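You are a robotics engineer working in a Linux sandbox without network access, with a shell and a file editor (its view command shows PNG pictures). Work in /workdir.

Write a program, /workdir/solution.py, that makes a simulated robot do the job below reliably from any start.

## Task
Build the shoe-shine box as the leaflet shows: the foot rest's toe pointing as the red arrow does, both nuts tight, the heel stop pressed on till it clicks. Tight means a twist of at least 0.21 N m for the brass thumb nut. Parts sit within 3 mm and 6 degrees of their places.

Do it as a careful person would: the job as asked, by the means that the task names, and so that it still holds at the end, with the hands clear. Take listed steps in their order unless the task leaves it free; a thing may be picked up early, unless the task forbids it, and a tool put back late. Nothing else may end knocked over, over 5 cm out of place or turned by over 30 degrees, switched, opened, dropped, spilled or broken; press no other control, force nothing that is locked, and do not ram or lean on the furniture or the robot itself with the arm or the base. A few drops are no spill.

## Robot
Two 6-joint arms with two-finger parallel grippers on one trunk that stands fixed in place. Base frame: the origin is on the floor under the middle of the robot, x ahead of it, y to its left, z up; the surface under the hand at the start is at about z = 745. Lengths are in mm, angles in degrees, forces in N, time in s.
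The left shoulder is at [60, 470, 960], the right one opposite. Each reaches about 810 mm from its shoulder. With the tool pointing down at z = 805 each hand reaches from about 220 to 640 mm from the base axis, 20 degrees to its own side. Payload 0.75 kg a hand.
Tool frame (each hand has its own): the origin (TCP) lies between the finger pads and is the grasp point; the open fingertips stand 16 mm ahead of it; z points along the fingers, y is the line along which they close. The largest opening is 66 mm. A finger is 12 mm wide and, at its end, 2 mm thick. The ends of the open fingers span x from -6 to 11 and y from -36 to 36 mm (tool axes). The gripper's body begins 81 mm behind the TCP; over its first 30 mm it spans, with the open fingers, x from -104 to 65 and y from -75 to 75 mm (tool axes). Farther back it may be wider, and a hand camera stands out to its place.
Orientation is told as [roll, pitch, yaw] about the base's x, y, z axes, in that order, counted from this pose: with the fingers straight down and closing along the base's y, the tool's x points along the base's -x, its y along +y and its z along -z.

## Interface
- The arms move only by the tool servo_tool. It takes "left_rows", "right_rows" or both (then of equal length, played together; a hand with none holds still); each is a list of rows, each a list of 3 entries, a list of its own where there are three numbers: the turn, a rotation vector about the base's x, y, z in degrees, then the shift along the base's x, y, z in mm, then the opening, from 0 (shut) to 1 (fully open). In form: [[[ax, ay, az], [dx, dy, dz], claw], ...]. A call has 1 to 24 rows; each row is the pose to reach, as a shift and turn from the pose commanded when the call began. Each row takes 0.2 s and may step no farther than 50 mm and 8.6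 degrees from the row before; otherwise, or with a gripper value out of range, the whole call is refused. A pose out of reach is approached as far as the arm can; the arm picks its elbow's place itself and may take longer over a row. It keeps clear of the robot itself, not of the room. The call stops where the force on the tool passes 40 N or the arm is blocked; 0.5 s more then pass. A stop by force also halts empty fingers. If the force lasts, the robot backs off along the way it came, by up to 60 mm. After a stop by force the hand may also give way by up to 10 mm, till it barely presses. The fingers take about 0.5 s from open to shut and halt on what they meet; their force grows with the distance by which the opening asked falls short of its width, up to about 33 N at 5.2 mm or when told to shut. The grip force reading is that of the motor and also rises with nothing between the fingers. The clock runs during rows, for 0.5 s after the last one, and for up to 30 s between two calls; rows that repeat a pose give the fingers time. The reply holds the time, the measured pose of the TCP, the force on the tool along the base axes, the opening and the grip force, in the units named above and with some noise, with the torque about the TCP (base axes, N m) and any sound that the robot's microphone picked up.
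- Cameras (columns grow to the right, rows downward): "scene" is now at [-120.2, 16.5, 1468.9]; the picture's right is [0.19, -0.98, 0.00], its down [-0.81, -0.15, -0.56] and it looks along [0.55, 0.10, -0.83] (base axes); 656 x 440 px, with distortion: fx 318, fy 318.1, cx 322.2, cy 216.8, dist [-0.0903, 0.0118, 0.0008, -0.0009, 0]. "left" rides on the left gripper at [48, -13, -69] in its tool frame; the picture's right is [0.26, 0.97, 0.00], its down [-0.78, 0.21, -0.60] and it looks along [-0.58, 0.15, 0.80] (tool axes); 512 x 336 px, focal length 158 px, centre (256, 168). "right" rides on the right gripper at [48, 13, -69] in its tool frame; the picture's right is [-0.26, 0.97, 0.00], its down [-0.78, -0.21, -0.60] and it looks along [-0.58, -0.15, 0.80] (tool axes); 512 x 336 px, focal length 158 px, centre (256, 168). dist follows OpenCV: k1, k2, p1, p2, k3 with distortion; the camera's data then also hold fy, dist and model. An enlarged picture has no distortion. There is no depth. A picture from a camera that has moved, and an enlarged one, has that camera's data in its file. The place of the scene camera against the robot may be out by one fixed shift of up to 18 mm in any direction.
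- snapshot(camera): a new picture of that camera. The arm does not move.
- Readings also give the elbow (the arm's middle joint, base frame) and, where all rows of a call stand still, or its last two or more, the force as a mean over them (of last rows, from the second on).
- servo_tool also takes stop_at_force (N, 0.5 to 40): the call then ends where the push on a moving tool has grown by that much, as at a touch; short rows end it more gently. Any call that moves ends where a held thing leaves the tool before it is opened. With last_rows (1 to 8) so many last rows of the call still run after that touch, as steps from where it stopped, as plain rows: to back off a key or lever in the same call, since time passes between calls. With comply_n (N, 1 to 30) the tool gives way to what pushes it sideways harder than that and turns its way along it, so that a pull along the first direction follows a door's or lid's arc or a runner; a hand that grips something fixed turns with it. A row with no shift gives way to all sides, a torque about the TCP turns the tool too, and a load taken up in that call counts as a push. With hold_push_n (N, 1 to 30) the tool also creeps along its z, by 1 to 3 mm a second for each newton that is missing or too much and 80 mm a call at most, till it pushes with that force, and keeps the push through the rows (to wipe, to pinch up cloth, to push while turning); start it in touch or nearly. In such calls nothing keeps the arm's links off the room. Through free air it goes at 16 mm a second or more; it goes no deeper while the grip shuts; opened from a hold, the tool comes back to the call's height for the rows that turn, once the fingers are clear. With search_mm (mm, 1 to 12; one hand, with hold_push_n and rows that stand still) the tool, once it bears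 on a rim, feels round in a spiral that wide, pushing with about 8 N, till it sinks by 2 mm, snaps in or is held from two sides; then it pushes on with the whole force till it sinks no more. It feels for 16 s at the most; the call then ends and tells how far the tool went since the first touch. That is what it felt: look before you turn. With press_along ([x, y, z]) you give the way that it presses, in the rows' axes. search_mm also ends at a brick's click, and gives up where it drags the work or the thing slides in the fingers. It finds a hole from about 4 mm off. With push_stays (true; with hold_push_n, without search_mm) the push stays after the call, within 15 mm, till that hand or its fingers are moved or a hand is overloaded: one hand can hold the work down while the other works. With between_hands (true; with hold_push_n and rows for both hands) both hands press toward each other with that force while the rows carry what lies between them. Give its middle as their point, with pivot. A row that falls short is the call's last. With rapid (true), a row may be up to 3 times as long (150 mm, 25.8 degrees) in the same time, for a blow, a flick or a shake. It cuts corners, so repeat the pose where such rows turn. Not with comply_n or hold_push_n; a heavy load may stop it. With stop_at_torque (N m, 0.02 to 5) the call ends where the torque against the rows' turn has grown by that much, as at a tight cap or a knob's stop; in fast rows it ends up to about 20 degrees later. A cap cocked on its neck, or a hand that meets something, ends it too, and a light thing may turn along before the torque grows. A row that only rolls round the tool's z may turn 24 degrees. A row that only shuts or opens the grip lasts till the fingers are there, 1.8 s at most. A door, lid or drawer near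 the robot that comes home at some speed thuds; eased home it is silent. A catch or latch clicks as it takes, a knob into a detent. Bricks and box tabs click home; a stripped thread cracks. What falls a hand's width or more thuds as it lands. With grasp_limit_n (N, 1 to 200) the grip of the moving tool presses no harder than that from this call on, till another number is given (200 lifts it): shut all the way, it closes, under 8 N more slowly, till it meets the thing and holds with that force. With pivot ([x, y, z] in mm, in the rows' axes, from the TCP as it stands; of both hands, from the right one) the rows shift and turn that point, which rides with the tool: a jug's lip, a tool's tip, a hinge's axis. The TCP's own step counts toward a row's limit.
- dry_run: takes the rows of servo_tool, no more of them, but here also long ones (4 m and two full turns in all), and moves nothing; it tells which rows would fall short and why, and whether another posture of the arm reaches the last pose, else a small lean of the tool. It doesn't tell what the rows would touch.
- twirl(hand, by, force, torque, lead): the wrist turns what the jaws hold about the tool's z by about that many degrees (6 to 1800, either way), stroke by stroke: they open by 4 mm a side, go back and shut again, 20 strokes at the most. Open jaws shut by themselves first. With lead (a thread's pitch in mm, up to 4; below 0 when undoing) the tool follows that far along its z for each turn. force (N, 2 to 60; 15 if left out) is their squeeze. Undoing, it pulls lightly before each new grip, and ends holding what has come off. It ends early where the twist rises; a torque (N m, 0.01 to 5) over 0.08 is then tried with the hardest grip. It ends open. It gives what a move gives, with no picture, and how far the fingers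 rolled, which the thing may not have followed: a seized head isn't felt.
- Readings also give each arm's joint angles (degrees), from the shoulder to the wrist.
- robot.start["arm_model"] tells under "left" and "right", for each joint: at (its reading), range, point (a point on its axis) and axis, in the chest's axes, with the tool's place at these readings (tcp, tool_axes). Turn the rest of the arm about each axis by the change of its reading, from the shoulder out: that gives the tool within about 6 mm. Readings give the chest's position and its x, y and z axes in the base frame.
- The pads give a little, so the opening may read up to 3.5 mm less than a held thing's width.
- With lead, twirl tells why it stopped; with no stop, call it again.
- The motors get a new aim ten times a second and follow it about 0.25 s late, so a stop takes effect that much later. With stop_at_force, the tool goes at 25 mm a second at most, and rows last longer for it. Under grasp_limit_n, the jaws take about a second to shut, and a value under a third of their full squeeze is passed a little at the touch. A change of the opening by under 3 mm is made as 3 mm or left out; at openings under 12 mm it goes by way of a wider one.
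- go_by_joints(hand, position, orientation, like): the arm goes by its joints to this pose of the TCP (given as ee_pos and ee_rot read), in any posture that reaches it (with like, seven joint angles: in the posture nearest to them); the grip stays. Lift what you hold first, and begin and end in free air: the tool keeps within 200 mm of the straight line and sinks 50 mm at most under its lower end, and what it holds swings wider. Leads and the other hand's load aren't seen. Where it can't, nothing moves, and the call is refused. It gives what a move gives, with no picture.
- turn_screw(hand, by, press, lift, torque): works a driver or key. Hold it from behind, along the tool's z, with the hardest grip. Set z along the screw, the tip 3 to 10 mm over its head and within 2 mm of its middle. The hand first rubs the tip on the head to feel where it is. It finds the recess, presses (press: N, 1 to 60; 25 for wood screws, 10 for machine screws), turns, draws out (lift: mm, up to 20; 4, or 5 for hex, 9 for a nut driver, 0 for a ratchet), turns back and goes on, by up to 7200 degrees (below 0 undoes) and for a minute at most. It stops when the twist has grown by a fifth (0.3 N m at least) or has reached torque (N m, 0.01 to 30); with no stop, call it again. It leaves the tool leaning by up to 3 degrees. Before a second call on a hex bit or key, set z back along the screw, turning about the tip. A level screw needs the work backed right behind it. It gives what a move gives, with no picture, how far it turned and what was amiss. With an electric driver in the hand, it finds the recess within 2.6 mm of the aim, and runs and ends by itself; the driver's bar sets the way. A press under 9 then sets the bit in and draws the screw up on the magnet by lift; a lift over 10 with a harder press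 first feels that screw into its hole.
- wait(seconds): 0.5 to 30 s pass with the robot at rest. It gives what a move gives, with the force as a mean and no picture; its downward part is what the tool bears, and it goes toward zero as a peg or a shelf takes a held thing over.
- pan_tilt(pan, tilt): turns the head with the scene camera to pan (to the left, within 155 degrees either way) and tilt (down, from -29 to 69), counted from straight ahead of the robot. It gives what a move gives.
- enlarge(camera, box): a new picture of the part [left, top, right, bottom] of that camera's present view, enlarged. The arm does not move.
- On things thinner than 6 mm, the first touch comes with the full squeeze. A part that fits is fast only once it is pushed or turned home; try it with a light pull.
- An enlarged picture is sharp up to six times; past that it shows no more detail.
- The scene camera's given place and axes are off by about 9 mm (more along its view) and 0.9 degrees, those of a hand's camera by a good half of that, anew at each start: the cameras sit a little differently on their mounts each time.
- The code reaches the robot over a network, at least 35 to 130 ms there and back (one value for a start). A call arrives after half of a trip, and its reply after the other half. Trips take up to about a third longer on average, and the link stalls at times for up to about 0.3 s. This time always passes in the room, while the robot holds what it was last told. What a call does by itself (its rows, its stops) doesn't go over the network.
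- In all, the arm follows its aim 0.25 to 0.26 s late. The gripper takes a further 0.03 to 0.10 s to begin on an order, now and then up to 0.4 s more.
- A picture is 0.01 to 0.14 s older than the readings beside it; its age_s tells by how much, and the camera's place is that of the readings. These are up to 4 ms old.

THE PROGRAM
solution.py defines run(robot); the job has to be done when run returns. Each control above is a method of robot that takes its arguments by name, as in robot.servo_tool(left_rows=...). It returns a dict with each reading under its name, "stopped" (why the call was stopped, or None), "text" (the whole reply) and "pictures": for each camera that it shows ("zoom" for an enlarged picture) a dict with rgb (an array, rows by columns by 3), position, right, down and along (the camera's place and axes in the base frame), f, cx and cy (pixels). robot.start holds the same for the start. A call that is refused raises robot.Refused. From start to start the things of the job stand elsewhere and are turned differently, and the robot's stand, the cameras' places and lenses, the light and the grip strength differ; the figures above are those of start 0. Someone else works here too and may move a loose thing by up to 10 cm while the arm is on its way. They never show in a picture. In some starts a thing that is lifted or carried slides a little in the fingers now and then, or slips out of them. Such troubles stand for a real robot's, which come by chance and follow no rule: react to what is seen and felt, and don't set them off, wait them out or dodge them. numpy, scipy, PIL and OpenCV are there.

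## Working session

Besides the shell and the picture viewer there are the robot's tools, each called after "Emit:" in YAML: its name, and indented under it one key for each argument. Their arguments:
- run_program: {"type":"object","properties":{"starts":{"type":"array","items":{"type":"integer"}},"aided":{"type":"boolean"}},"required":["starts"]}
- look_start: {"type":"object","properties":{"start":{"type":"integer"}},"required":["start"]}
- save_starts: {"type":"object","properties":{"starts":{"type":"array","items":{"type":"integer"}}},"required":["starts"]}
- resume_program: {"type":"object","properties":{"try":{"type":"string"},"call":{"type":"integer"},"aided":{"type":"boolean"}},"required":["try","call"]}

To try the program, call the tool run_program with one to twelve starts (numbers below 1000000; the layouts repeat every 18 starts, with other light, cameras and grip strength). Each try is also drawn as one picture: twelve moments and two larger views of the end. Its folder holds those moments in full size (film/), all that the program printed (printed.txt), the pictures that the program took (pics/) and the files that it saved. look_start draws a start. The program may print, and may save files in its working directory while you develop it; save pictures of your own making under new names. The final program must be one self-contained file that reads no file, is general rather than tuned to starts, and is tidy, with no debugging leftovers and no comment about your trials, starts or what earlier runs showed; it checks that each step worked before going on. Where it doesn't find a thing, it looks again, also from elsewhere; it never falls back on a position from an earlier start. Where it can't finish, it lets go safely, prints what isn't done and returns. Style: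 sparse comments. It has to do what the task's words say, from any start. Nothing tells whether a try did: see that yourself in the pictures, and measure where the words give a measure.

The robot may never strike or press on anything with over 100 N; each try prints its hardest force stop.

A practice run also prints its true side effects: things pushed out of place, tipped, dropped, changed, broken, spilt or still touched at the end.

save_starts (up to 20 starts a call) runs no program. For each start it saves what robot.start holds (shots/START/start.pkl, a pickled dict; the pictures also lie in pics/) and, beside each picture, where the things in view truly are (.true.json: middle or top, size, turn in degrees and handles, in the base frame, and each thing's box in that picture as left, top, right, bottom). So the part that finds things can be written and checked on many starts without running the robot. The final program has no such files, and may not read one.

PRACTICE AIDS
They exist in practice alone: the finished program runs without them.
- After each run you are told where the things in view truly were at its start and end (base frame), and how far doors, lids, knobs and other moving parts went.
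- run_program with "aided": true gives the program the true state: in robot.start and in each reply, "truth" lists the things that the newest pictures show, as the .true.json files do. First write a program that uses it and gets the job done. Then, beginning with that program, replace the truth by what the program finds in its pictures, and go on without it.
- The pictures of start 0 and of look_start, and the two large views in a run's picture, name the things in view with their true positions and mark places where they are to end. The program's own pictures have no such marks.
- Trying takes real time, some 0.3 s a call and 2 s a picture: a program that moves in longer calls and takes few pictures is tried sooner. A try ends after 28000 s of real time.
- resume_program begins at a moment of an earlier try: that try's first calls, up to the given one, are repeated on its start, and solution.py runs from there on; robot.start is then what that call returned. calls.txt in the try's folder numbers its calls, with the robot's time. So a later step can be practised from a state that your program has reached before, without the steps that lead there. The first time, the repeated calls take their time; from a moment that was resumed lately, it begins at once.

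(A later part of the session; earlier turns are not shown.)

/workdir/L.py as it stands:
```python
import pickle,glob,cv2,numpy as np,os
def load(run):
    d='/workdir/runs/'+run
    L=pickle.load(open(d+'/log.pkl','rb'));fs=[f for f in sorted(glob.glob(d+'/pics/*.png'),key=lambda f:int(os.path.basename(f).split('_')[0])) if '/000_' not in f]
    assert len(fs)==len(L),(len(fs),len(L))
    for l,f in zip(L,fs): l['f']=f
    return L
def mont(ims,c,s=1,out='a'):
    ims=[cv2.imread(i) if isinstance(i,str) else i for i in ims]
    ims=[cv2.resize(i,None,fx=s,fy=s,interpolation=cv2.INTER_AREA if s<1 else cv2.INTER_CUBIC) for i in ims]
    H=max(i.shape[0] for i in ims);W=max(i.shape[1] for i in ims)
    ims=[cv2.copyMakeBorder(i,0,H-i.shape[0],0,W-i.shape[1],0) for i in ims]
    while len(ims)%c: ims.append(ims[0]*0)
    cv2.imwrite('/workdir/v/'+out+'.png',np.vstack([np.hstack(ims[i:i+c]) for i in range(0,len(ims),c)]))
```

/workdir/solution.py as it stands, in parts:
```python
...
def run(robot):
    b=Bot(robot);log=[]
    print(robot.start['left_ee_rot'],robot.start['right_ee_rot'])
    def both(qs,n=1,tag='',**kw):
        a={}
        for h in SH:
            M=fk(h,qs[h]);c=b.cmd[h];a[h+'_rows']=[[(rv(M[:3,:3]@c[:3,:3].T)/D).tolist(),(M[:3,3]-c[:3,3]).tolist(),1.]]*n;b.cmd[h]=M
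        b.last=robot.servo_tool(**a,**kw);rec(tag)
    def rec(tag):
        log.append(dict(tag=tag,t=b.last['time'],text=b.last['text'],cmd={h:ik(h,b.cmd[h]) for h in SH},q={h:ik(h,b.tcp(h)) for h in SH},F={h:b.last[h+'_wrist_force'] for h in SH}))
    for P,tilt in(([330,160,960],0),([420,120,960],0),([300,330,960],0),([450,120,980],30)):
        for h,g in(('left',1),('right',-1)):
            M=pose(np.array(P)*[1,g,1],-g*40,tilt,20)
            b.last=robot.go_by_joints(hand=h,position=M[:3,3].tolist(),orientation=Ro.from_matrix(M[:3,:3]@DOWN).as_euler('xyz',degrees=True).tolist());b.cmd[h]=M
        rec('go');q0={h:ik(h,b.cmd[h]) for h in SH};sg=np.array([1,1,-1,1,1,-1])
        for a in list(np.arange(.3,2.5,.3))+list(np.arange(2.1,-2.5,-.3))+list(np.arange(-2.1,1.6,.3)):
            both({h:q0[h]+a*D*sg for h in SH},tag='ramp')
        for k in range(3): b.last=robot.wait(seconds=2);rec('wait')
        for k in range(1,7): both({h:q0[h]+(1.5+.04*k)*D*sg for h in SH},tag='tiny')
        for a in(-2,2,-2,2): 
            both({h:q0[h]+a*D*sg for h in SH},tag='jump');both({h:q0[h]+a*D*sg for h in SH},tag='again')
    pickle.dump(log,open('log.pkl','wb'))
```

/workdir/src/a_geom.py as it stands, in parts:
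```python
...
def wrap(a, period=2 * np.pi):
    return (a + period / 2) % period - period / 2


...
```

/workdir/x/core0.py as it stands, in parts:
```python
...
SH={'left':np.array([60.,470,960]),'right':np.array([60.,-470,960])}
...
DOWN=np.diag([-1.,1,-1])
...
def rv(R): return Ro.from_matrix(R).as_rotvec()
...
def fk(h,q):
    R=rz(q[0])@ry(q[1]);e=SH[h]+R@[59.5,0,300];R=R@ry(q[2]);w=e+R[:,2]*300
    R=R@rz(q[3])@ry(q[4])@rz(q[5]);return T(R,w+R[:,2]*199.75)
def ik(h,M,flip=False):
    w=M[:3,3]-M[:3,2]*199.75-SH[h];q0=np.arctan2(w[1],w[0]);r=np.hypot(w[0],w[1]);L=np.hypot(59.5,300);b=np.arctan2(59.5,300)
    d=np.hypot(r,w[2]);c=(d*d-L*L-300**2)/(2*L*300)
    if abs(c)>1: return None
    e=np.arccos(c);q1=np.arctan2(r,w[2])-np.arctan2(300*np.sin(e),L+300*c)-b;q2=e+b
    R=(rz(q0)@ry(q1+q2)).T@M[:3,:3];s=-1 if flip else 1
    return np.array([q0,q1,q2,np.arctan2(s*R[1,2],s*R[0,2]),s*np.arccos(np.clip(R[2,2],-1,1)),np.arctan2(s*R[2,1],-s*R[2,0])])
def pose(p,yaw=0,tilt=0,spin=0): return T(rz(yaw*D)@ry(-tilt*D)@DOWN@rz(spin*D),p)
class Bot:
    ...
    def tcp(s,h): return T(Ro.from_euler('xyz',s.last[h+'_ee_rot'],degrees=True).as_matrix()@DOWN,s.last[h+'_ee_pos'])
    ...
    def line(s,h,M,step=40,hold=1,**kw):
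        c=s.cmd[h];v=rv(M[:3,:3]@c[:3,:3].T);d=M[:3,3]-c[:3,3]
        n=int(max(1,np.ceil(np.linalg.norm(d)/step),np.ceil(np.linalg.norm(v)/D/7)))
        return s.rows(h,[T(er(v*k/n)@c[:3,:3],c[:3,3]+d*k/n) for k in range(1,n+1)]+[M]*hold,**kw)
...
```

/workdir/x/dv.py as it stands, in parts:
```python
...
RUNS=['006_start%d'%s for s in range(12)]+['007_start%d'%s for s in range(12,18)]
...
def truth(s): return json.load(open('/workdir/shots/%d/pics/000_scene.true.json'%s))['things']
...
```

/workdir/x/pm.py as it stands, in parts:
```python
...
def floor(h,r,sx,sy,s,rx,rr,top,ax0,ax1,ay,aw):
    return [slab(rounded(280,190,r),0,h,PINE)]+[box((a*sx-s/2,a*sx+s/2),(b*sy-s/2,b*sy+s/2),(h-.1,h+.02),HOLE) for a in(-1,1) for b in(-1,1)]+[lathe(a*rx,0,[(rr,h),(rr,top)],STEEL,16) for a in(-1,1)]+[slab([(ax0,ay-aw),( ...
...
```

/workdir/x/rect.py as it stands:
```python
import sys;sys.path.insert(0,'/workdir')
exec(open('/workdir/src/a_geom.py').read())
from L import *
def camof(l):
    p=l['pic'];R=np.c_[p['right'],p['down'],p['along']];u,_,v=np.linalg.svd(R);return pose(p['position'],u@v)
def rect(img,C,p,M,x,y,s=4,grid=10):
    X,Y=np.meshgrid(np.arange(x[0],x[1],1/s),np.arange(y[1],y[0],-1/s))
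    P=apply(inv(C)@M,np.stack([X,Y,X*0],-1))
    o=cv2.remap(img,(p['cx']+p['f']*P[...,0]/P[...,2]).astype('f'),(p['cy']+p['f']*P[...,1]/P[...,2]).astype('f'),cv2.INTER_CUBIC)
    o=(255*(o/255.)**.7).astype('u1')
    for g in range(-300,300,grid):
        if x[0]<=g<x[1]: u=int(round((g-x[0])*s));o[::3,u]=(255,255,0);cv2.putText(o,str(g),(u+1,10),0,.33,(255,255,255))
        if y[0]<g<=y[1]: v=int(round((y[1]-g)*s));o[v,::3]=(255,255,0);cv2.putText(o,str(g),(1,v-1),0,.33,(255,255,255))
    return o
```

Emit:
run_program:
  starts: [0,1]

```text
start 0: the program crashed; ended at 47 s after 51 calls; force stops 0; side effects: none; picture: runs/008_start0/film.png
truly, at the start (base frame, mm): shine box floor middle [450.0, 6.0, 817.0], turned 5.0 degrees; grooved corner post middle [634.0, 198.0, 800.0], turned -123.0 degrees; grooved corner post middle [731.0, 453.0, 800.0], turned -158.0 degrees; grooved corner post middle [424.0, 205.0, 800.0], turned -22.0 degrees; grooved corner post middle [529.0, 477.0, 806.0], turned 8.0 degrees; notched side wall middle [451.0, 390.0, 778.0], turned -90.0 degrees; tall end wall middle [545.0, 390.0, 792.0], turned -90.0 degrees; notched side wall middle [498.0, 390.0, 778.0], turned -90.0 degrees; tall end wall middle [592.0, 390.0, 792.0], turned -90.0 degrees; eared divider middle [404.0, 390.0, 778.0], turned -90.0 degrees; cross rail middle [637.0, -339.0, 752.0], turned 96.0 degrees; turned pillar middle [390.0, -298.0, 767.0], turned -83.0 degrees; cross rail middle [513.0, -398.0, 752.0], turned -87.0 degrees; turned pillar middle [475.0, -336.0, 767.0], turned 180.0 degrees; long bridge bar middle [463.0, -159.0, 757.0], turned -3.0 degrees; sole-shaped foot rest middle [708.0, -248.0, 756.0], turned -175.0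 degrees
truly, at the end (base frame, mm): shine box floor middle [450.0, 6.0, 817.0], turned 5.0 degrees; grooved corner post middle [634.0, 198.0, 800.0], turned -123.0 degrees; grooved corner post middle [731.0, 453.0, 800.0], turned -158.0 degrees; grooved corner post middle [424.0, 205.0, 800.0], turned -22.0 degrees; grooved corner post middle [529.0, 477.0, 806.0], turned 8.0 degrees; notched side wall middle [451.0, 390.0, 778.0], turned -90.0 degrees; tall end wall middle [545.0, 390.0, 792.0], turned -90.0 degrees; notched side wall middle [498.0, 390.0, 778.0], turned -90.0 degrees; tall end wall middle [592.0, 390.0, 792.0], turned -90.0 degrees; eared divider middle [404.0, 390.0, 778.0], turned -90.0 degrees; cross rail middle [637.0, -339.0, 752.0], turned 96.0 degrees; turned pillar middle [390.0, -298.0, 767.0], turned -83.0 degrees; cross rail middle [513.0, -398.0, 752.0], turned -87.0 degrees; turned pillar middle [475.0, -336.0, 767.0], turned 180.0 degrees; long bridge bar middle [463.0, -159.0, 757.0], turned -3.0 degrees; sole-shaped foot rest middle [708.0, -248.0, 756.0], turned -175.0 degrees
[0.8, 0.9, -0.3] [-1.0, 0.8, 0.2]
Traceback (most recent call last):
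  File "solution.py", line 100, in run
    both({h:q0[h]+a*D*sg for h in SH},tag='jump');both({h:q0[h]+a*D*sg for h in SH},tag='again')
    ~~~~^^^^^^^^^^^^^^^^^^^^^^^^^^^^^^^^^^^^^^^^^
  File "solution.py", line 87, in both
    b.last=robot.servo_tool(**a,**kw);rec(tag)
           ~~~~~~~~~~~~~~~~^^^^^^^^^^
Refused: row 1 steps farther than a row can; nothing moved

start 1: the program crashed; ended at 47 s after 51 calls; force stops 0; side effects: none; picture: runs/008_start1/film.png
truly, at the start (base frame, mm): shine box floor middle [529.0, 89.0, 817.0], turned -85.0 degrees; grooved corner post middle [699.0, 567.0, 800.0], turned 2.0 degrees; grooved corner post middle [540.0, 567.0, 800.0], turned -179.0 degrees; grooved corner post middle [322.0, 382.0, 800.0], turned 62.0 degrees; grooved corner post middle [612.0, 253.0, 774.0], turned -43.0 degrees; notched side wall middle [492.0, 400.0, 778.0], turned -90.0 degrees; tall end wall middle [586.0, 400.0, 792.0], turned -90.0 degrees; notched side wall middle [539.0, 400.0, 778.0], turned -90.0 degrees; tall end wall middle [633.0, 400.0, 792.0], turned -90.0 degrees; eared divider middle [445.0, 400.0, 778.0], turned -90.0 degrees; cross rail middle [488.0, -294.0, 752.0], turned -87.0 degrees; turned pillar middle [326.0, -37.0, 767.0], turned -42.0 degrees; cross rail middle [638.0, -385.0, 752.0], turned -163.0 degrees; turned pillar middle [440.0, -445.0, 767.0], turned 153.0 degrees; long bridge bar middle [495.0, -114.0, 757.0], turned -1.0 degrees; sole-shaped foot rest middle [592.0, -198.0, 756.0], turned 1.0 degrees
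truly, at the end (base frame, mm): shine box floor middle [529.0, 89.0, 817.0], turned -85.0 degrees; grooved corner post middle [699.0, 567.0, 800.0], turned 2.0 degrees; grooved corner post middle [540.0, 567.0, 800.0], turned -179.0 degrees; grooved corner post middle [322.0, 382.0, 800.0], turned 62.0 degrees; grooved corner post middle [612.0, 253.0, 774.0], turned -43.0 degrees; notched side wall middle [492.0, 400.0, 778.0], turned -90.0 degrees; tall end wall middle [586.0, 400.0, 792.0], turned -90.0 degrees; notched side wall middle [539.0, 400.0, 778.0], turned -90.0 degrees; tall end wall middle [633.0, 400.0, 792.0], turned -90.0 degrees; eared divider middle [445.0, 400.0, 778.0], turned -90.0 degrees; cross rail middle [488.0, -294.0, 752.0], turned -87.0 degrees; turned pillar middle [326.0, -37.0, 767.0], turned -42.0 degrees; cross rail middle [638.0, -385.0, 752.0], turned -163.0 degrees; turned pillar middle [440.0, -445.0, 767.0], turned 153.0 degrees; long bridge bar middle [495.0, -114.0, 757.0], turned -1.0 degrees; sole-shaped foot rest middle [592.0, -198.0, 756.0], turned 1.0 degrees
[1.0, 0.8, -0.1] [-0.8, 0.8, 0.2]
Traceback (most recent call last):
  File "solution.py", line 100, in run
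    both({h:q0[h]+a*D*sg for h in SH},tag='jump');both({h:q0[h]+a*D*sg for h in SH},tag='again')
    ~~~~^^^^^^^^^^^^^^^^^^^^^^^^^^^^^^^^^^^^^^^^^
  File "solution.py", line 87, in both
    b.last=robot.servo_tool(**a,**kw);rec(tag)
           ~~~~~~~~~~~~~~~~^^^^^^^^^^
Refused: row 1 steps farther than a row can; nothing moved
```

```bash
cd /workdir && sed -i 's/for a in(-2,2,-2,2): /for a in(0,-1.5,1.5,-1.5,1.5): /; s/sg=np.array(\[1,1,-1,1,1,-1\])/sg=np.array([1,1,-1,-1,1,-1])/' solution.py
```

```text
(no output)
```

Emit:
run_program:
  starts: [1]

```text
start 1: the program ran to its end; ended at 217 s after 232 calls; force stops 0; side effects: none; picture: runs/009_start1/film.png
truly, at the start (base frame, mm): shine box floor middle [529.0, 89.0, 817.0], turned -85.0 degrees; grooved corner post middle [699.0, 567.0, 800.0], turned 2.0 degrees; grooved corner post middle [540.0, 567.0, 800.0], turned -179.0 degrees; grooved corner post middle [322.0, 382.0, 800.0], turned 62.0 degrees; grooved corner post middle [612.0, 253.0, 774.0], turned -43.0 degrees; notched side wall middle [492.0, 400.0, 778.0], turned -90.0 degrees; tall end wall middle [586.0, 400.0, 792.0], turned -90.0 degrees; notched side wall middle [539.0, 400.0, 778.0], turned -90.0 degrees; tall end wall middle [633.0, 400.0, 792.0], turned -90.0 degrees; eared divider middle [445.0, 400.0, 778.0], turned -90.0 degrees; cross rail middle [488.0, -294.0, 752.0], turned -87.0 degrees; turned pillar middle [326.0, -37.0, 767.0], turned -42.0 degrees; cross rail middle [638.0, -385.0, 752.0], turned -163.0 degrees; turned pillar middle [440.0, -445.0, 767.0], turned 153.0 degrees; long bridge bar middle [495.0, -114.0, 757.0], turned -1.0 degrees; sole-shaped foot rest middle [592.0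, -198.0, 756.0], turned 1.0 degrees
truly, at the end (base frame, mm): shine box floor middle [529.0, 89.0, 817.0], turned -85.0 degrees; grooved corner post middle [699.0, 567.0, 800.0], turned 2.0 degrees; grooved corner post middle [540.0, 567.0, 800.0], turned -179.0 degrees; grooved corner post middle [322.0, 382.0, 800.0], turned 62.0 degrees; grooved corner post middle [612.0, 253.0, 774.0], turned -43.0 degrees; notched side wall middle [492.0, 400.0, 778.0], turned -90.0 degrees; tall end wall middle [586.0, 400.0, 792.0], turned -90.0 degrees; notched side wall middle [539.0, 400.0, 778.0], turned -90.0 degrees; tall end wall middle [633.0, 400.0, 792.0], turned -90.0 degrees; eared divider middle [445.0, 400.0, 778.0], turned -90.0 degrees; cross rail middle [488.0, -294.0, 752.0], turned -87.0 degrees; turned pillar middle [326.0, -37.0, 767.0], turned -42.0 degrees; cross rail middle [638.0, -385.0, 752.0], turned -163.0 degrees; turned pillar middle [440.0, -445.0, 767.0], turned 153.0 degrees; long bridge bar middle [495.0, -114.0, 757.0], turned -1.0 degrees; sole-shaped foot rest middle [592.0, -198.0, 756.0], turned 1.0 degrees
[1.0, 0.8, -0.1] [-0.8, 0.8, 0.2]
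```

```bash
cd /workdir && python -c "
import pickle,numpy as np
np.set_printoptions(precision=2,suppress=True,linewidth=170,floatmode='fixed',sign=' ')
L=pickle.load(open('runs/009_start1/log.pkl','rb'));D=np.pi/180
print(L[0]['text']);n=len(L)//4
for l in L[:n]:
    if l['tag']=='go': q0=l['cmd']
    print(l['tag'][:4].ljust(4),'%5.1f'%l['t'],'%5.2f'%((l['cmd']['left']-q0['left'])[0]/D),*[(l['q'][h]-q0[h])/D for h in ('left','right')],l['F']['left'])
"
```

```text
time: 2.6
left_ee_pos: [327.0, 159.1, 950.6]
left_ee_rot: [-0.2, 1.4, -59.9]
left_wrist_force: [2.7, -2.3, 0.3]
left_wrist_torque: [0.03, 0.06, 0.08]
left_grip_width: 66.0
left_grip_force: 0.0
left_joint angles: [49.4, 13.5, 0.0, 93.5, 0.0, 74.5, -10.5]
left_elbow: [143.0, 373.0, 1237.9]
right_ee_pos: [329.8, -160.6, 948.4]
right_ee_rot: [-0.8, 1.5, 19.7]
right_wrist_force: [2.5, 3.9, 0.0]
right_wrist_torque: [-0.03, 0.03, -0.06]
right_grip_width: 66.0
right_grip_force: 0.1
right_joint angles: [48.9, 13.9, 0.0, 93.3, 0.0, 74.5, 29.1]
right_elbow: [145.0, -372.0, 1237.1]
chest position: [-0.0, -0.0, 959.9]
chest axes: [[1.0, 0.0, 0.0], [0.0, 1.0, 0.0], [0.0, 0.0, 1.0]]
head pan, tilt: [-2.1, 41.6]
go     2.6  0.00 [-0.43  1.16  0.21  0.06  0.04 -0.55] [-0.05  1.59  0.04  0.03  0.07  0.23] [2.7, -2.3, 0.3]
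ramp   3.4  0.30 [-0.03  1.14  0.25 -0.21  0.27 -0.48] [ 0.00  1.52  0.16 -0.11  0.20 -0.28] [-0.6, -0.7, -0.9]
ramp   4.2  0.60 [ 0.04  1.18  0.16 -0.38  0.56 -0.57] [ 0.24  1.52  0.17 -0.11  0.41 -0.45] [-2.8, 1.9, -0.4]
ramp   5.0  0.90 [ 0.40  1.24 -0.02 -0.75  0.94 -0.61] [ 0.69  1.52  0.10 -0.99  0.82 -0.46] [-2.7, 3.1, -1.1]
ramp   5.8  1.20 [ 0.84  1.77 -0.48 -1.14  1.13 -0.98] [ 0.82  1.51 -0.04 -1.01  0.97 -0.84] [-3.7, 2.9, -1.2]
ramp   6.6  1.50 [ 1.05  2.06 -0.75 -1.41  1.36 -1.01] [ 1.29  1.73 -0.44 -1.53  1.29 -1.24] [-3.0, 3.6, -1.4]
ramp   7.4  1.80 [ 1.36  2.09 -0.67 -1.62  1.37 -1.45] [ 1.48  2.26 -1.14 -1.58  2.03 -1.46] [-3.6, 3.1, -0.8]
ramp   8.2  2.10 [ 1.56  2.24 -0.83 -2.02  1.63 -1.86] [ 1.83  2.49 -1.38 -1.98  2.21 -2.01] [-3.1, 3.7, 0.0]
ramp   9.0  2.40 [ 1.83  2.80 -1.48 -2.23  2.44 -2.08] [ 2.21  2.70 -1.49 -2.44  2.33 -1.93] [-3.0, 2.5, -0.7]
ramp   9.8  2.10 [ 2.02  2.85 -1.65 -2.21  2.06 -2.07] [ 2.25  2.78 -1.59 -2.13  2.31 -2.07] [1.0, -0.6, 0.9]
ramp  10.6  1.80 [ 2.02  2.85 -1.65 -1.98  2.13 -2.02] [ 2.21  2.80 -1.63 -2.04  1.83 -2.10] [-0.5, -0.9, 0.0]
ramp  11.4  1.50 [ 1.92  2.82 -1.51 -1.71  1.68 -1.87] [ 1.79  2.78 -1.45 -1.55  1.68 -1.74] [3.4, -2.3, 0.6]
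ramp  12.3  1.20 [ 1.55  2.74 -1.10 -1.39  1.31 -1.62] [ 1.58  2.73 -1.04 -1.45  1.28 -1.57] [4.1, -3.2, -0.3]
ramp  13.1  0.90 [ 1.06  2.61 -0.93 -0.80  0.98 -1.44] [ 1.24  2.43 -0.73 -1.15  0.92 -0.98] [2.6, -3.5, 0.3]
ramp  13.8  0.60 [ 1.11  2.31 -0.67 -0.82  0.83 -0.99] [ 0.84  2.07 -0.24 -0.73  0.47 -0.88] [3.2, -2.8, 0.1]
ramp  14.7  0.30 [ 0.77  2.01 -0.30 -0.52  0.52 -0.40] [ 0.58  1.75 -0.01 -0.45  0.19 -0.61] [4.7, -3.6, 0.7]
ramp  15.6  0.00 [ 0.42  1.60  0.12 -0.19 -0.06  0.07] [ 0.38  1.62  0.17 -0.25  0.06 -0.16] [2.2, -3.3, -0.5]
ramp  16.4 -0.30 [ 0.16  1.61  0.06  0.14  0.04  0.02] [-0.07  1.13  0.58  0.20 -0.33 -0.14] [3.3, -2.9, -0.7]
ramp  17.4 -0.60 [-0.21  0.96  0.76  0.43 -0.68  0.37] [-0.42  0.85  0.96  0.52 -0.72  0.33] [3.4, -4.1, -0.6]
ramp  18.2 -0.90 [-0.47  0.91  0.85  0.74 -0.79  0.42] [-0.74  0.60  1.15  0.89 -0.85  0.50] [2.8, -3.0, -0.1]
ramp  18.9 -1.20 [-0.55  0.57  1.24  0.79 -1.16  1.22] [-0.97  0.52  1.13  0.93 -0.90  0.66] [2.6, -2.6, 0.0]
ramp  19.8 -1.50 [-0.98  0.23  1.49  1.08 -1.23  1.31] [-1.30  0.07  1.55  1.43 -1.26  1.29] [3.4, -3.4, -0.4]
ramp  20.6 -1.80 [-1.33 -0.15  1.80  1.60 -1.70  1.79] [-1.64 -0.24  1.91  1.83 -1.66  1.33] [2.8, -4.2, 0.3]
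ramp  21.4 -2.10 [-1.80 -0.36  2.05  1.99 -1.93  1.81] [-1.76 -0.27  1.94  1.98 -1.63  1.57] [2.6, -3.7, 0.0]
ramp  22.3 -2.40 [-2.02 -0.73  2.26  2.22 -2.13  1.91] [-2.20 -0.72  2.30  2.41 -2.04  1.89] [2.9, -3.0, 0.0]
ramp  23.1 -2.10 [-2.01 -0.69  2.48  2.12 -2.38  2.24] [-2.18 -0.72  2.28  2.03 -2.03  1.93] [2.3, -3.6, -0.5]
ramp  23.9 -1.80 [-2.04 -0.76  2.53  1.99 -2.02  2.17] [-2.12 -0.73  2.29  1.94 -1.98  2.01] [0.7, -0.3, 0.1]
ramp  24.7 -1.50 [-1.79 -0.75  2.35  1.57 -1.33  1.65] [-1.72 -0.85  2.42  1.63 -1.69  1.90] [-1.9, 2.7, -2.1]
ramp  25.5 -1.20 [-1.56 -0.78  2.35  1.42 -1.47  1.63] [-1.48 -0.73  2.12  1.27 -1.30  1.65] [-1.4, 1.8, -0.3]
ramp  26.3 -0.90 [-1.30 -0.63  1.82  1.13 -0.91  1.18] [-1.16 -0.64  2.03  0.91 -1.09  1.38] [-2.7, 3.4, 0.6]
ramp  27.1 -0.60 [-1.03 -0.51  1.83  0.84 -0.87  0.63] [-0.79 -0.39  1.86  0.46 -0.92  0.98] [-2.6, 2.7, -1.1]
ramp  27.9 -0.30 [-0.67 -0.25  1.64  0.48 -0.66  0.69] [-0.67  0.02  1.29  0.48 -0.31  0.69] [-1.8, 3.2, -0.8]
ramp  28.7  0.00 [-0.34  0.06  1.42  0.10 -0.47  0.33] [-0.26  0.30  1.01  0.11 -0.11  0.30] [-2.6, 3.3, -0.6]
ramp  29.5  0.30 [-0.01  0.45  1.03 -0.25 -0.12  0.25] [ 0.07  0.66  0.58 -0.30  0.29  0.24] [-3.4, 3.6, -0.9]
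ramp  30.3  0.60 [ 0.22  0.69  0.80 -0.43  0.11 -0.27] [ 0.28  1.08  0.27 -0.67  0.60 -0.15] [-3.2, 3.1, -1.3]
ramp  31.1  0.90 [ 0.44  1.16  0.16 -0.66  0.83 -0.90] [ 0.49  1.13  0.14 -0.77  0.72 -0.52] [-2.3, 3.0, -0.4]
ramp  31.9  1.20 [ 0.75  1.39 -0.06 -1.18  0.91 -0.96] [ 0.86  1.48 -0.30 -1.16  1.21 -1.16] [-2.8, 3.5, -0.9]
ramp  32.7  1.50 [ 0.97  1.89 -0.51 -1.30  1.47 -1.52] [ 1.03  2.01 -0.78 -1.25  1.66 -1.38] [-2.6, 2.7, 0.5]
wait  35.3  1.50 [ 1.21  1.98 -0.71 -1.50  1.60 -1.44] [ 1.07  2.02 -0.84 -1.30  1.62 -1.33] [-2.8, 2.7, -0.2]
wait  37.9  1.50 [ 1.24  1.96 -0.71 -1.52  1.53 -1.40] [ 1.10  2.09 -0.97 -1.30  1.67 -1.39] [-3.1, 2.5, -1.2]
wait  40.5  1.50 [ 1.26  2.00 -0.80 -1.52  1.57 -1.48] [ 1.12  2.14 -1.06 -1.30  1.71 -1.38] [-3.2, 1.6, 0.7]
tiny  41.3  1.54 [ 1.26  2.02 -0.85 -1.52  1.60 -1.48] [ 1.13  2.15 -1.08 -1.30  1.72 -1.37] [-2.6, 1.5, -0.7]
tiny  42.0  1.58 [ 1.27  2.03 -0.86 -1.52  1.61 -1.47] [ 1.14  2.16 -1.11 -1.30  1.74 -1.36] [-2.7, 2.6, 0.0]
tiny  42.8  1.62 [ 1.28  2.05 -0.88 -1.52  1.61 -1.46] [ 1.43  2.10 -1.00 -1.68  1.65 -1.36] [-1.9, 2.0, -0.2]
tiny  43.6  1.66 [ 1.39  2.05 -0.89 -1.73  1.66 -1.50] [ 1.44  2.10 -0.98 -1.68  1.63 -1.46] [-1.3, 1.3, -0.1]
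tiny  44.5  1.70 [ 1.44  2.14 -0.90 -1.73  1.56 -1.54] [ 1.44  2.10 -0.98 -1.68  1.63 -1.46] [-2.6, 1.2, 0.0]
tiny  45.3  1.74 [ 1.45  2.16 -0.92 -1.73  1.57 -1.53] [ 1.45  2.13 -0.98 -1.68  1.60 -1.45] [-1.6, 2.0, 0.3]
jump  46.2  0.00 [ 0.45  1.68  0.08 -0.27  0.12 -0.48] [ 0.33  1.62  0.03 -0.20  0.29 -0.23] [4.2, -2.0, 0.5]
agai  47.0  0.00 [ 0.42  1.70  0.02 -0.13  0.33 -0.45] [ 0.33  1.51  0.14 -0.16  0.15 -0.03] [1.6, -1.2, -1.8]
jump  47.8 -1.50 [-1.12  0.20  1.37  1.06 -1.18  1.48] [-1.23  0.09  1.47  1.20 -1.19  1.13] [3.8, -4.9, 0.3]
agai  48.6 -1.50 [-1.14  0.15  1.45  1.16 -1.23  1.53] [-1.25  0.04  1.57  1.29 -1.28  1.18] [3.7, -1.8, 0.0]
jump  49.4  1.50 [ 1.35  1.74 -0.32 -1.31  1.24 -0.93] [ 1.40  1.74 -0.32 -1.39  1.20 -1.16] [-2.7, 2.8, -0.4]
agai  50.1  1.50 [ 1.39  1.80 -0.43 -1.52  1.32 -1.04] [ 1.36  1.93 -0.57 -1.40  1.48 -1.40] [-3.4, 1.8, -1.3]
jump  51.0 -1.50 [-1.33  0.20  1.48  1.30 -1.13  1.00] [-1.56  0.02  1.64  1.43 -1.29  0.93] [2.3, -4.2, 0.2]
agai  51.8 -1.50 [-1.31  0.07  1.61  1.51 -1.17  1.05] [-1.53 -0.04  1.75  1.52 -1.39  1.03] [3.5, -4.4, 0.1]
jump  52.6  1.50 [ 1.24  1.70 -0.36 -1.09  1.38 -1.10] [ 1.25  1.54 -0.10 -1.21  1.08 -1.25] [-3.2, 2.7, -0.9]
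agai  53.4  1.50 [ 1.26  1.83 -0.58 -1.17  1.59 -1.07] [ 1.27  1.60 -0.19 -1.31  1.15 -1.31] [-3.7, 3.5, -0.7]
```

```bash
cd /workdir && cat x/core0.py > solution.py && cat >> solution.py <<'E'
def run(robot):
    b=Bot(robot);log=[]
    def both(seq,tag='',**kw):
        a={}
        for h in SH:
            c=b.cmd[h];Ms=[fk(h,q0[h]+np.array(d)*D) for d in seq];a[h+'_rows']=[[(rv(M[:3,:3]@c[:3,:3].T)/D).tolist(),(M[:3,3]-c[:3,3]).tolist(),1.] for M in Ms];b.cmd[h]=Ms[-1]
        b.last=robot.servo_tool(**a,**kw);rec(tag)
    def rec(tag):
        log.append(dict(tag=tag,t=b.last['time'],cmd={h:(ik(h,b.cmd[h])-q0[h])/D for h in SH},q={h:(ik(h,b.tcp(h))-q0[h])/D for h in SH},p={h:b.tcp(h) for h in SH},c=dict(b.cmd),F={h:b.last[h+'_wrist_force'] for h in SH}))
    for h,g in(('left',1),('right',-1)):
        M=pose([360,140*g,960],-g*40,0,20)
        b.last=robot.go_by_joints(hand=h,position=M[:3,3].tolist(),orientation=Ro.from_matrix(M[:3,:3]@DOWN).as_euler('xyz',degrees=True).tolist());b.cmd[h]=M
    q0={h:ik(h,b.cmd[h]) for h in SH};sg=np.array([1,1,-1,-1,1,-1]);e0=np.eye(6)[0]
    for k in range(12): both([sg*0],'same')
    for k in range(12): both([sg*0]*4,'same4')
    for a in np.arange(.5,1.5,.025): both([e0*a],'waist')
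    both([sg*1.5],'x')
    for a in np.arange(1.5,2.5,.025): both([sg*a],'all')
    both([sg*1.2],'x')
    for k in range(10):
        both([sg*0,-sg*1.5],'x');both([sg*a for a in np.linspace(-1.2,.5,6)]+[sg*.5]*2,'slow')
    for k in range(10):
        both([-sg*1.2],'x');both([sg*.5]*3,'fast')
    for k in range(10):
        both([sg*a*(-1)**i for i,a in enumerate(np.linspace(1,0,12))]+[sg*0],'dither')
    pickle.dump(log,open('log.pkl','wb'))
E
```

```text
(no output)
```

Emit:
run_program:
  starts: [1]

```text
start 1: the program ran to its end; ended at 180 s after 158 calls; force stops 0; side effects: none; picture: runs/010_start1/film.png
truly, at the start (base frame, mm): shine box floor middle [529.0, 89.0, 817.0], turned -85.0 degrees; grooved corner post middle [699.0, 567.0, 800.0], turned 2.0 degrees; grooved corner post middle [540.0, 567.0, 800.0], turned -179.0 degrees; grooved corner post middle [322.0, 382.0, 800.0], turned 62.0 degrees; grooved corner post middle [612.0, 253.0, 774.0], turned -43.0 degrees; notched side wall middle [492.0, 400.0, 778.0], turned -90.0 degrees; tall end wall middle [586.0, 400.0, 792.0], turned -90.0 degrees; notched side wall middle [539.0, 400.0, 778.0], turned -90.0 degrees; tall end wall middle [633.0, 400.0, 792.0], turned -90.0 degrees; eared divider middle [445.0, 400.0, 778.0], turned -90.0 degrees; cross rail middle [488.0, -294.0, 752.0], turned -87.0 degrees; turned pillar middle [326.0, -37.0, 767.0], turned -42.0 degrees; cross rail middle [638.0, -385.0, 752.0], turned -163.0 degrees; turned pillar middle [440.0, -445.0, 767.0], turned 153.0 degrees; long bridge bar middle [495.0, -114.0, 757.0], turned -1.0 degrees; sole-shaped foot rest middle [592.0, -198.0, 756.0], turned 1.0 degrees
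truly, at the end (base frame, mm): shine box floor middle [529.0, 89.0, 817.0], turned -85.0 degrees; grooved corner post middle [699.0, 567.0, 800.0], turned 2.0 degrees; grooved corner post middle [540.0, 567.0, 800.0], turned -179.0 degrees; grooved corner post middle [322.0, 382.0, 800.0], turned 62.0 degrees; grooved corner post middle [612.0, 253.0, 774.0], turned -43.0 degrees; notched side wall middle [492.0, 400.0, 778.0], turned -90.0 degrees; tall end wall middle [586.0, 400.0, 792.0], turned -90.0 degrees; notched side wall middle [539.0, 400.0, 778.0], turned -90.0 degrees; tall end wall middle [633.0, 400.0, 792.0], turned -90.0 degrees; eared divider middle [445.0, 400.0, 778.0], turned -90.0 degrees; cross rail middle [488.0, -294.0, 752.0], turned -87.0 degrees; turned pillar middle [326.0, -37.0, 767.0], turned -42.0 degrees; cross rail middle [638.0, -385.0, 752.0], turned -163.0 degrees; turned pillar middle [440.0, -445.0, 767.0], turned 153.0 degrees; long bridge bar middle [495.0, -114.0, 757.0], turned -1.0 degrees; sole-shaped foot rest middle [592.0, -198.0, 756.0], turned 1.0 degrees
```

```bash
cd /workdir && cat > x/plot.py <<'E'
import cv2,numpy as np
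def plot(series,title='',W=900,H=300):
    o=np.full((H,W,3),255,'u1');lo=min(np.min(s) for s in series);hi=max(np.max(s) for s in series)+1e-9
    cols=[(0,0,0),(0,0,255),(0,160,0),(255,0,0),(200,0,200),(0,170,220),(200,200,0),(128,128,128)]
    st=10**np.floor(np.log10((hi-lo)/2.5))
    for g in np.arange(np.ceil(lo/st)*st,hi,st):
        y=int(H-10-(g-lo)/(hi-lo)*(H-30));cv2.line(o,(40,y),(W,y),(225,225,225));cv2.putText(o,'%.3g'%g,(0,y+3),0,.33,(0,0,0))
    for s,c in zip(series,cols):
        P=np.c_[40+np.arange(len(s))*(W-50)/max(len(s)-1,1),H-10-(np.array(s)-lo)/(hi-lo)*(H-30)].astype('i4');cv2.polylines(o,[P],0,c,1,cv2.LINE_AA)
        for p in P: cv2.circle(o,tuple(p),2,c,-1)
    cv2.putText(o,title,(50,12),0,.45,(0,0,0));return o
E
python -c "
import pickle,numpy as np
from L import mont
from x.plot import plot
np.set_printoptions(precision=2,suppress=True,linewidth=170)
L=pickle.load(open('runs/010_start1/log.pkl','rb'));ims=[]
for tags in (('same','same4'),('waist',),('all',)):
    for h in('left','right'):
        q=np.array([l['q'][h] for l in L if l['tag'] in tags]);ims.append(plot(list(((q-q[0])*[1,1,-1,-1,1,-1]).T),str(tags)+h))
mont(ims,2)
for t in('slow','fast','dither'):
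    for h in('left','right'):
        q=np.array([l['q'][h]-l['cmd'][h] for l in L if l['tag']==t]);p=np.array([l['p'][h][:3,3] for l in L if l['tag']==t]);print(t,h,q.mean(0),q.std(0),p.std(0))
"
```

```text
slow left [-0.4   0.27  1.45 -0.01 -0.3   0.57] [0.07 0.08 0.13 0.09 0.14 0.09] [0.36 0.35 0.3 ]
slow right [-0.34  0.59  1.01 -0.06 -0.11  0.45] [0.05 0.11 0.15 0.08 0.14 0.17] [0.34 0.35 0.26]
fast left [-0.32  0.21  1.48  0.05 -0.27  0.52] [0.08 0.12 0.23 0.11 0.27 0.17] [0.31 0.42 0.45]
fast right [-0.34  0.59  0.88  0.01 -0.03  0.39] [0.09 0.16 0.24 0.15 0.22 0.16] [0.58 0.42 0.35]
dither left [-0.03  0.86  1.03 -0.05 -0.25  0.09] [0.06 0.06 0.1  0.08 0.17 0.09] [0.46 0.66 0.4 ]
dither right [-0.11  1.32  0.59 -0.06  0.09  0.01] [0.05 0.05 0.1  0.09 0.14 0.08] [0.57 0.63 0.59]
```

View /workdir/v/a.png

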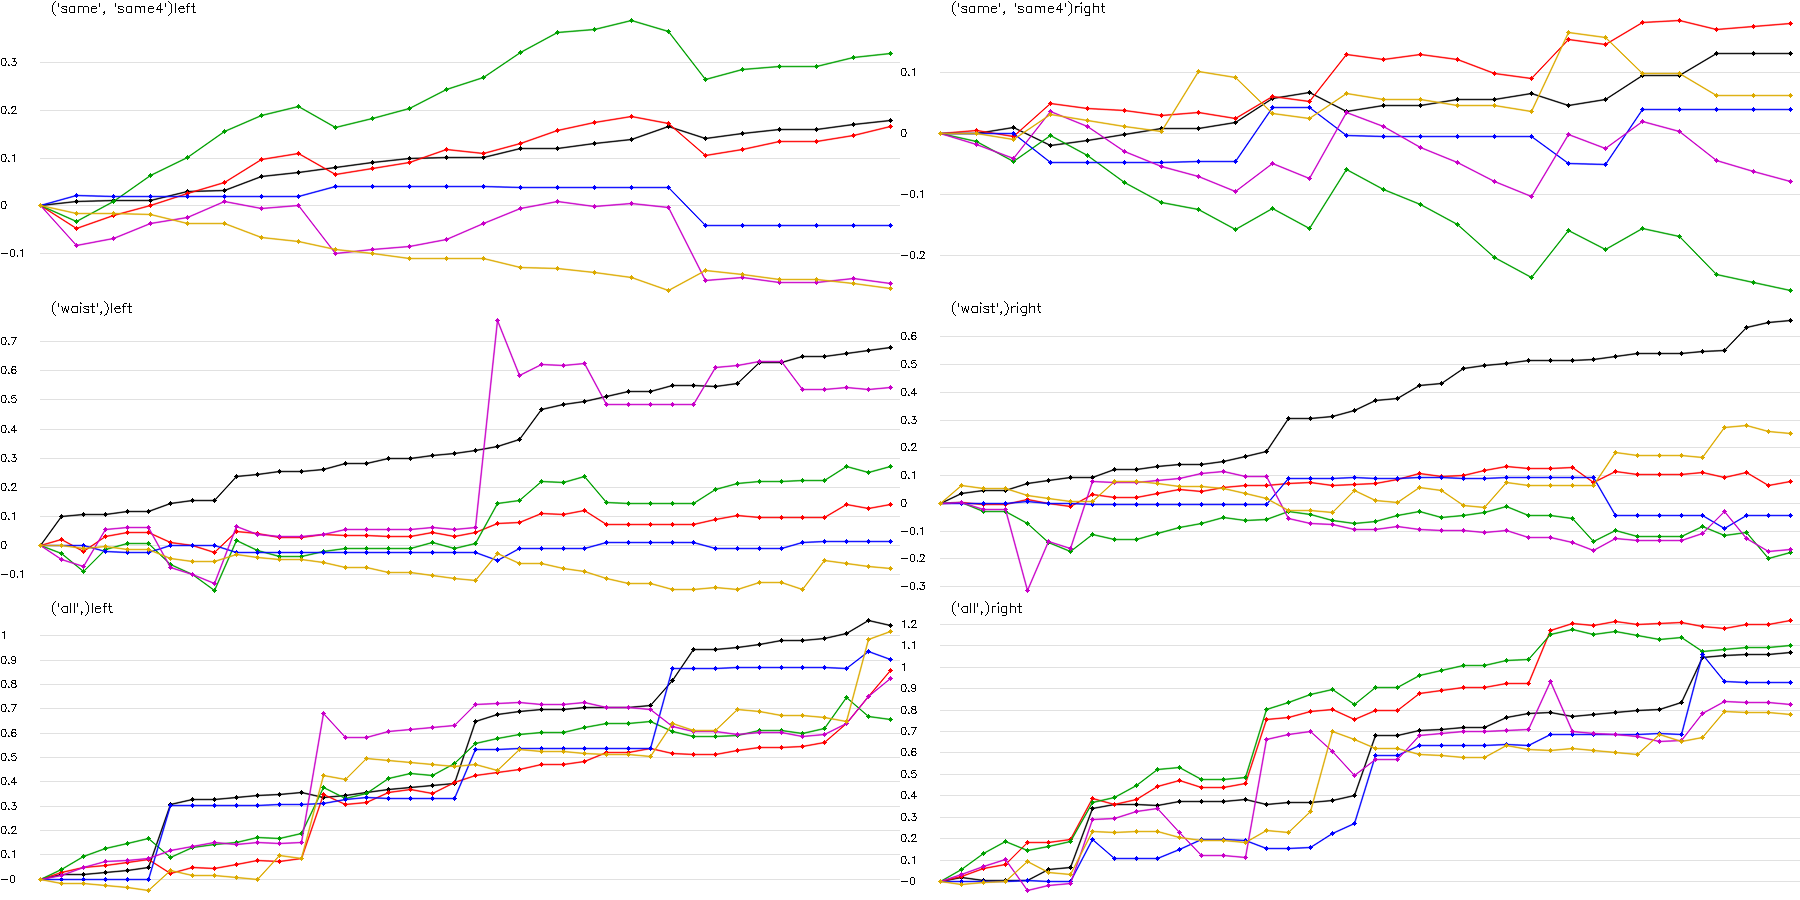

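```bash
cd /workdir && python -c "
import pickle,numpy as np
from L import mont
from x.plot import plot
from scipy.spatial.transform import Rotation as Ro
np.set_printoptions(precision=2,suppress=True,linewidth=170)
L=pickle.load(open('runs/010_start1/log.pkl','rb'));ims=[]
for tags in (('same','same4'),('waist',),('all',)):
    for h in('left',):
        M=np.array([l['p'][h] for l in L if l['tag'] in tags]);C=np.array([l['c'][h] for l in L if l['tag'] in tags])
        ims.append(plot(list((M[:,:3,3]-M[0,:3,3]).T)+list((C[:,:3,3]-C[0,:3,3]).T),str(tags)+h+' pos'))
        ims.append(plot(list(Ro.from_matrix(M[:,:3,:3]@M[0,:3,:3].T).as_rotvec(degrees=True).T)+list(Ro.from_matrix(C[:,:3,:3]@C[0,:3,:3].T).as_rotvec(degrees=True).T),str(tags)+h+' rot'))
mont(ims,2)
"
```

```text
(no output)
```

View /workdir/v/a.png

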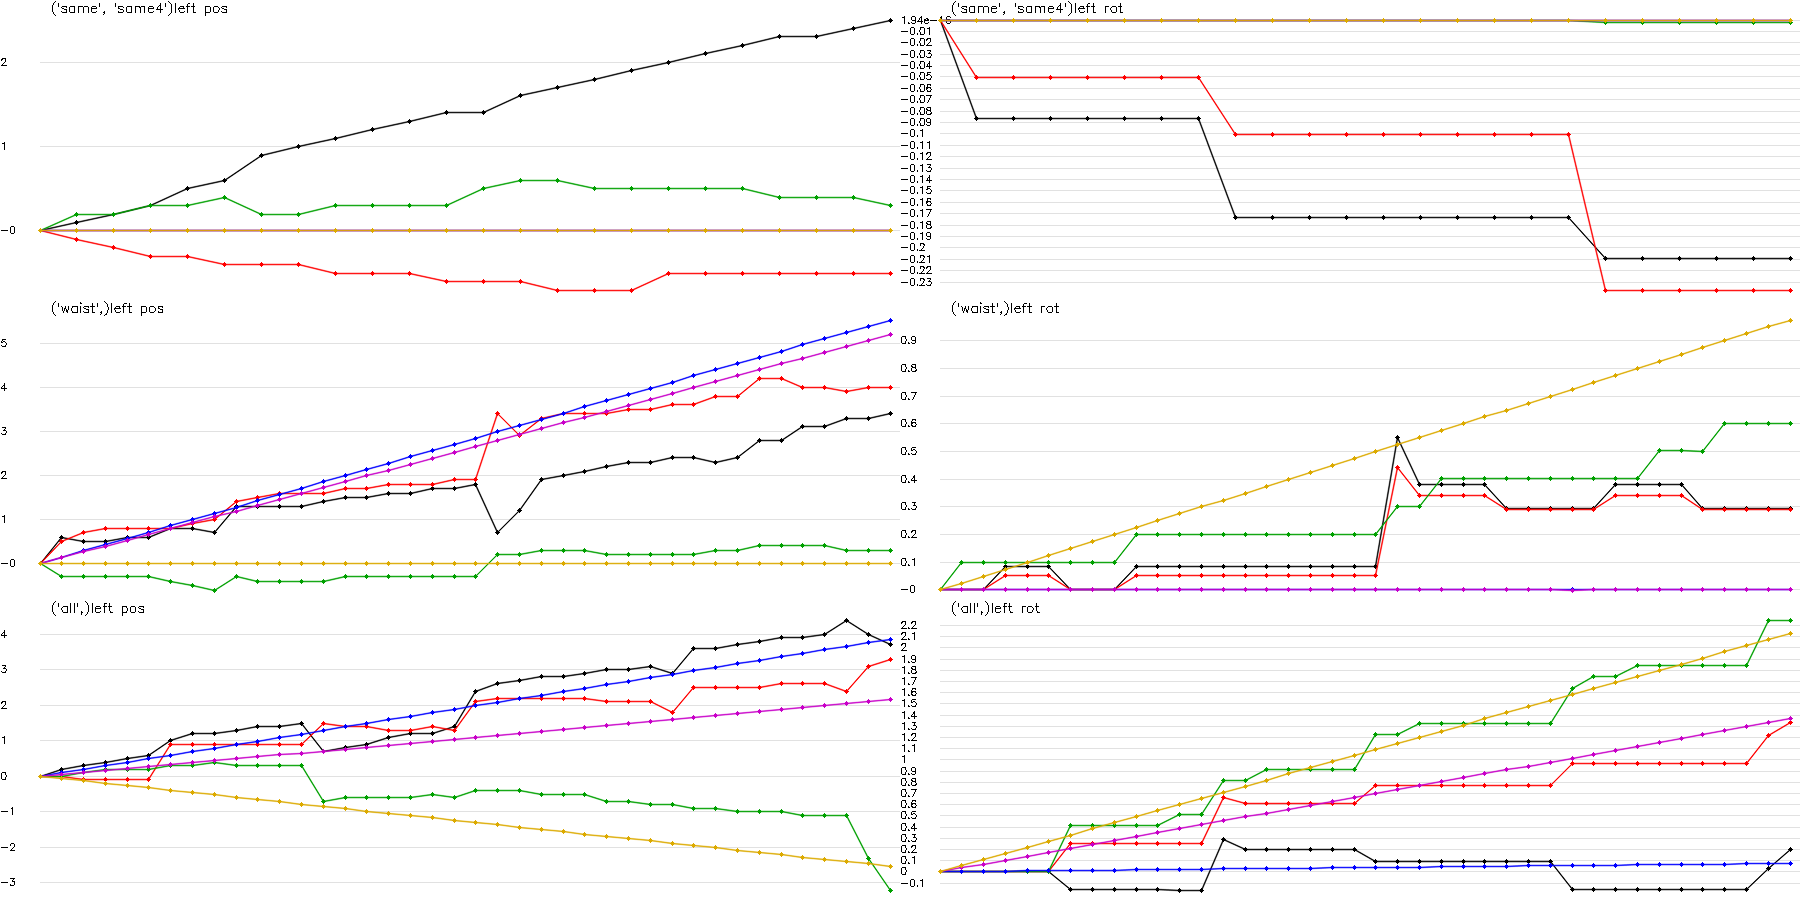

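```bash
cd /workdir && cat > t10.py <<'E'
exec(open('x/dv.py').read())
for s in range(18):
    o=[]
    for t in truth(s):
        n=t['name'];c=np.array(t['centre']);sh=np.array([60,470 if c[1]>50 or 'floor' in n else -470]);d=c[:2]-sh;a=np.arctan2(d[1],d[0])/DEG
        if 'floor' in n: o.append('F(%d,%d,%d)'%(c[0],c[1],t['yaw']))
        elif 'post' in n: o.append('P%d/%d%s'%(norm(d),abs(wrap(t['yaw']-a,90)),'L%d'%wrap(t['yaw']-a,360) if t['tilt']>20 else ''))
        elif 'end' in n: o.append('E%d/%d'%(norm(d),abs(wrap(t['yaw']-a,180))))
        elif 'rail' in n: o.append('R%d/%d'%(norm(d),abs(wrap(t['yaw']+90-a,180))))
        elif 'bridge' in n: o.append('B%d/%d'%(norm(d),abs(wrap(t['yaw']-a,180))))
        elif 'rest' in n: o.append('S%d/%d'%(norm(d),abs(wrap(t['yaw']-a,180))))
        elif 'pillar' in n: o.append('p%d'%norm(d))
    print(s,' '.join(sorted(o)))
mont([cv2.imread(load(r)[0]['f'])[100:340,60:620] for r in RUNS[6:]],3,1.15)
E
python t10.py
```

```text
0 B509/40 E491/80 E537/81 F(450,6,5) P450/14 P469/7 P635/7 P671/23 R458/6 R591/6 S684/13 p372 p436
1 B562/40 E530/82 E577/83 F(529,89,-85) P276/9 P489/10 P593/21L-21 P646/6 R462/19 R584/81 S597/26 p380 p508
2 B509/34 E498/76 E543/77 F(569,17,-93) P565/41 P631/28 P672/43 P765/18 R601/21 R610/7 S559/21 p334 p438
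3 B661/32 E511/86 E558/87 F(573,157,-101) P492/22 P565/42L42 P706/18 P759/1 R596/23 R677/10 S548/31 p343 p448
4 B615/34 E530/82 E577/83 F(490,98,-163) P303/37 P556/31 P606/28 P738/35 R556/10 R585/16 S658/21 p505 p680
5 B616/24 E530/82 E577/83 F(502,60,171) P461/41 P507/43 P567/37 P660/44 R517/79 R572/84 S679/8 p473 p634
6 B576/26 E552/72 E597/73 F(567,-32,-83) P460/17 P478/23 P745/43 P763/14 R508/27 R555/10 S524/15 p333 p360
7 B632/36 E526/87 E573/88 F(568,144,-95) P302/16 P544/4L-94 P714/15 P767/16 R566/21 R684/32 S578/28 p527 p719
8 B660/32 E549/86 E596/86 F(474,61,155) P336/14 P562/36 P703/31 P739/23 R655/1 R673/24 S677/11 p414 p435
9 B530/30 E479/72 E524/74 F(535,-18,-84) P493/12 P712/30 P723/20 P804/28 R586/6 R629/2 S557/15 p318 p426
10 B563/33 E473/89 E520/89 F(518,35,-90) P676/20 P679/27 P695/42 P768/20 R454/76 R668/39 S526/25 p282 p530
11 B552/27 E540/74 E586/75 F(536,-40,-89) P505/44 P509/2 P692/16 P721/9 R384/72 R704/75 S542/15 p371 p382
12 B579/30 E514/78 E560/79 F(551,32,-88) P404/17 P581/30L30 P687/15 P709/4 R499/20 R518/8 S655/15 p336 p383
13 B637/37 E435/80 E481/81 F(394,126,-179) P436/9 P459/29 P522/17 P619/0 R596/24 R699/14 S617/29 p470 p497
14 B581/37 E440/86 E487/87 F(502,54,-90) P482/30L120 P509/8 P709/13 P750/33 R570/7 R611/4 S588/23 p337 p448
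15 B568/34 E521/73 E566/74 F(558,-9,169) P422/8 P485/21 P553/3 P751/27 R518/9 R570/10 S664/15 p454 p511
16 B711/34 E443/74 E488/75 F(417,99,-21) P421/0 P525/17L162 P636/11 P659/23 R508/13 R599/7 S502/44 p331 p409
17 B499/35 E435/67 E479/69 F(429,31,-145) P491/35 P562/10 P634/36 P673/13 R455/5 R685/44 S489/22 p327 p382
```

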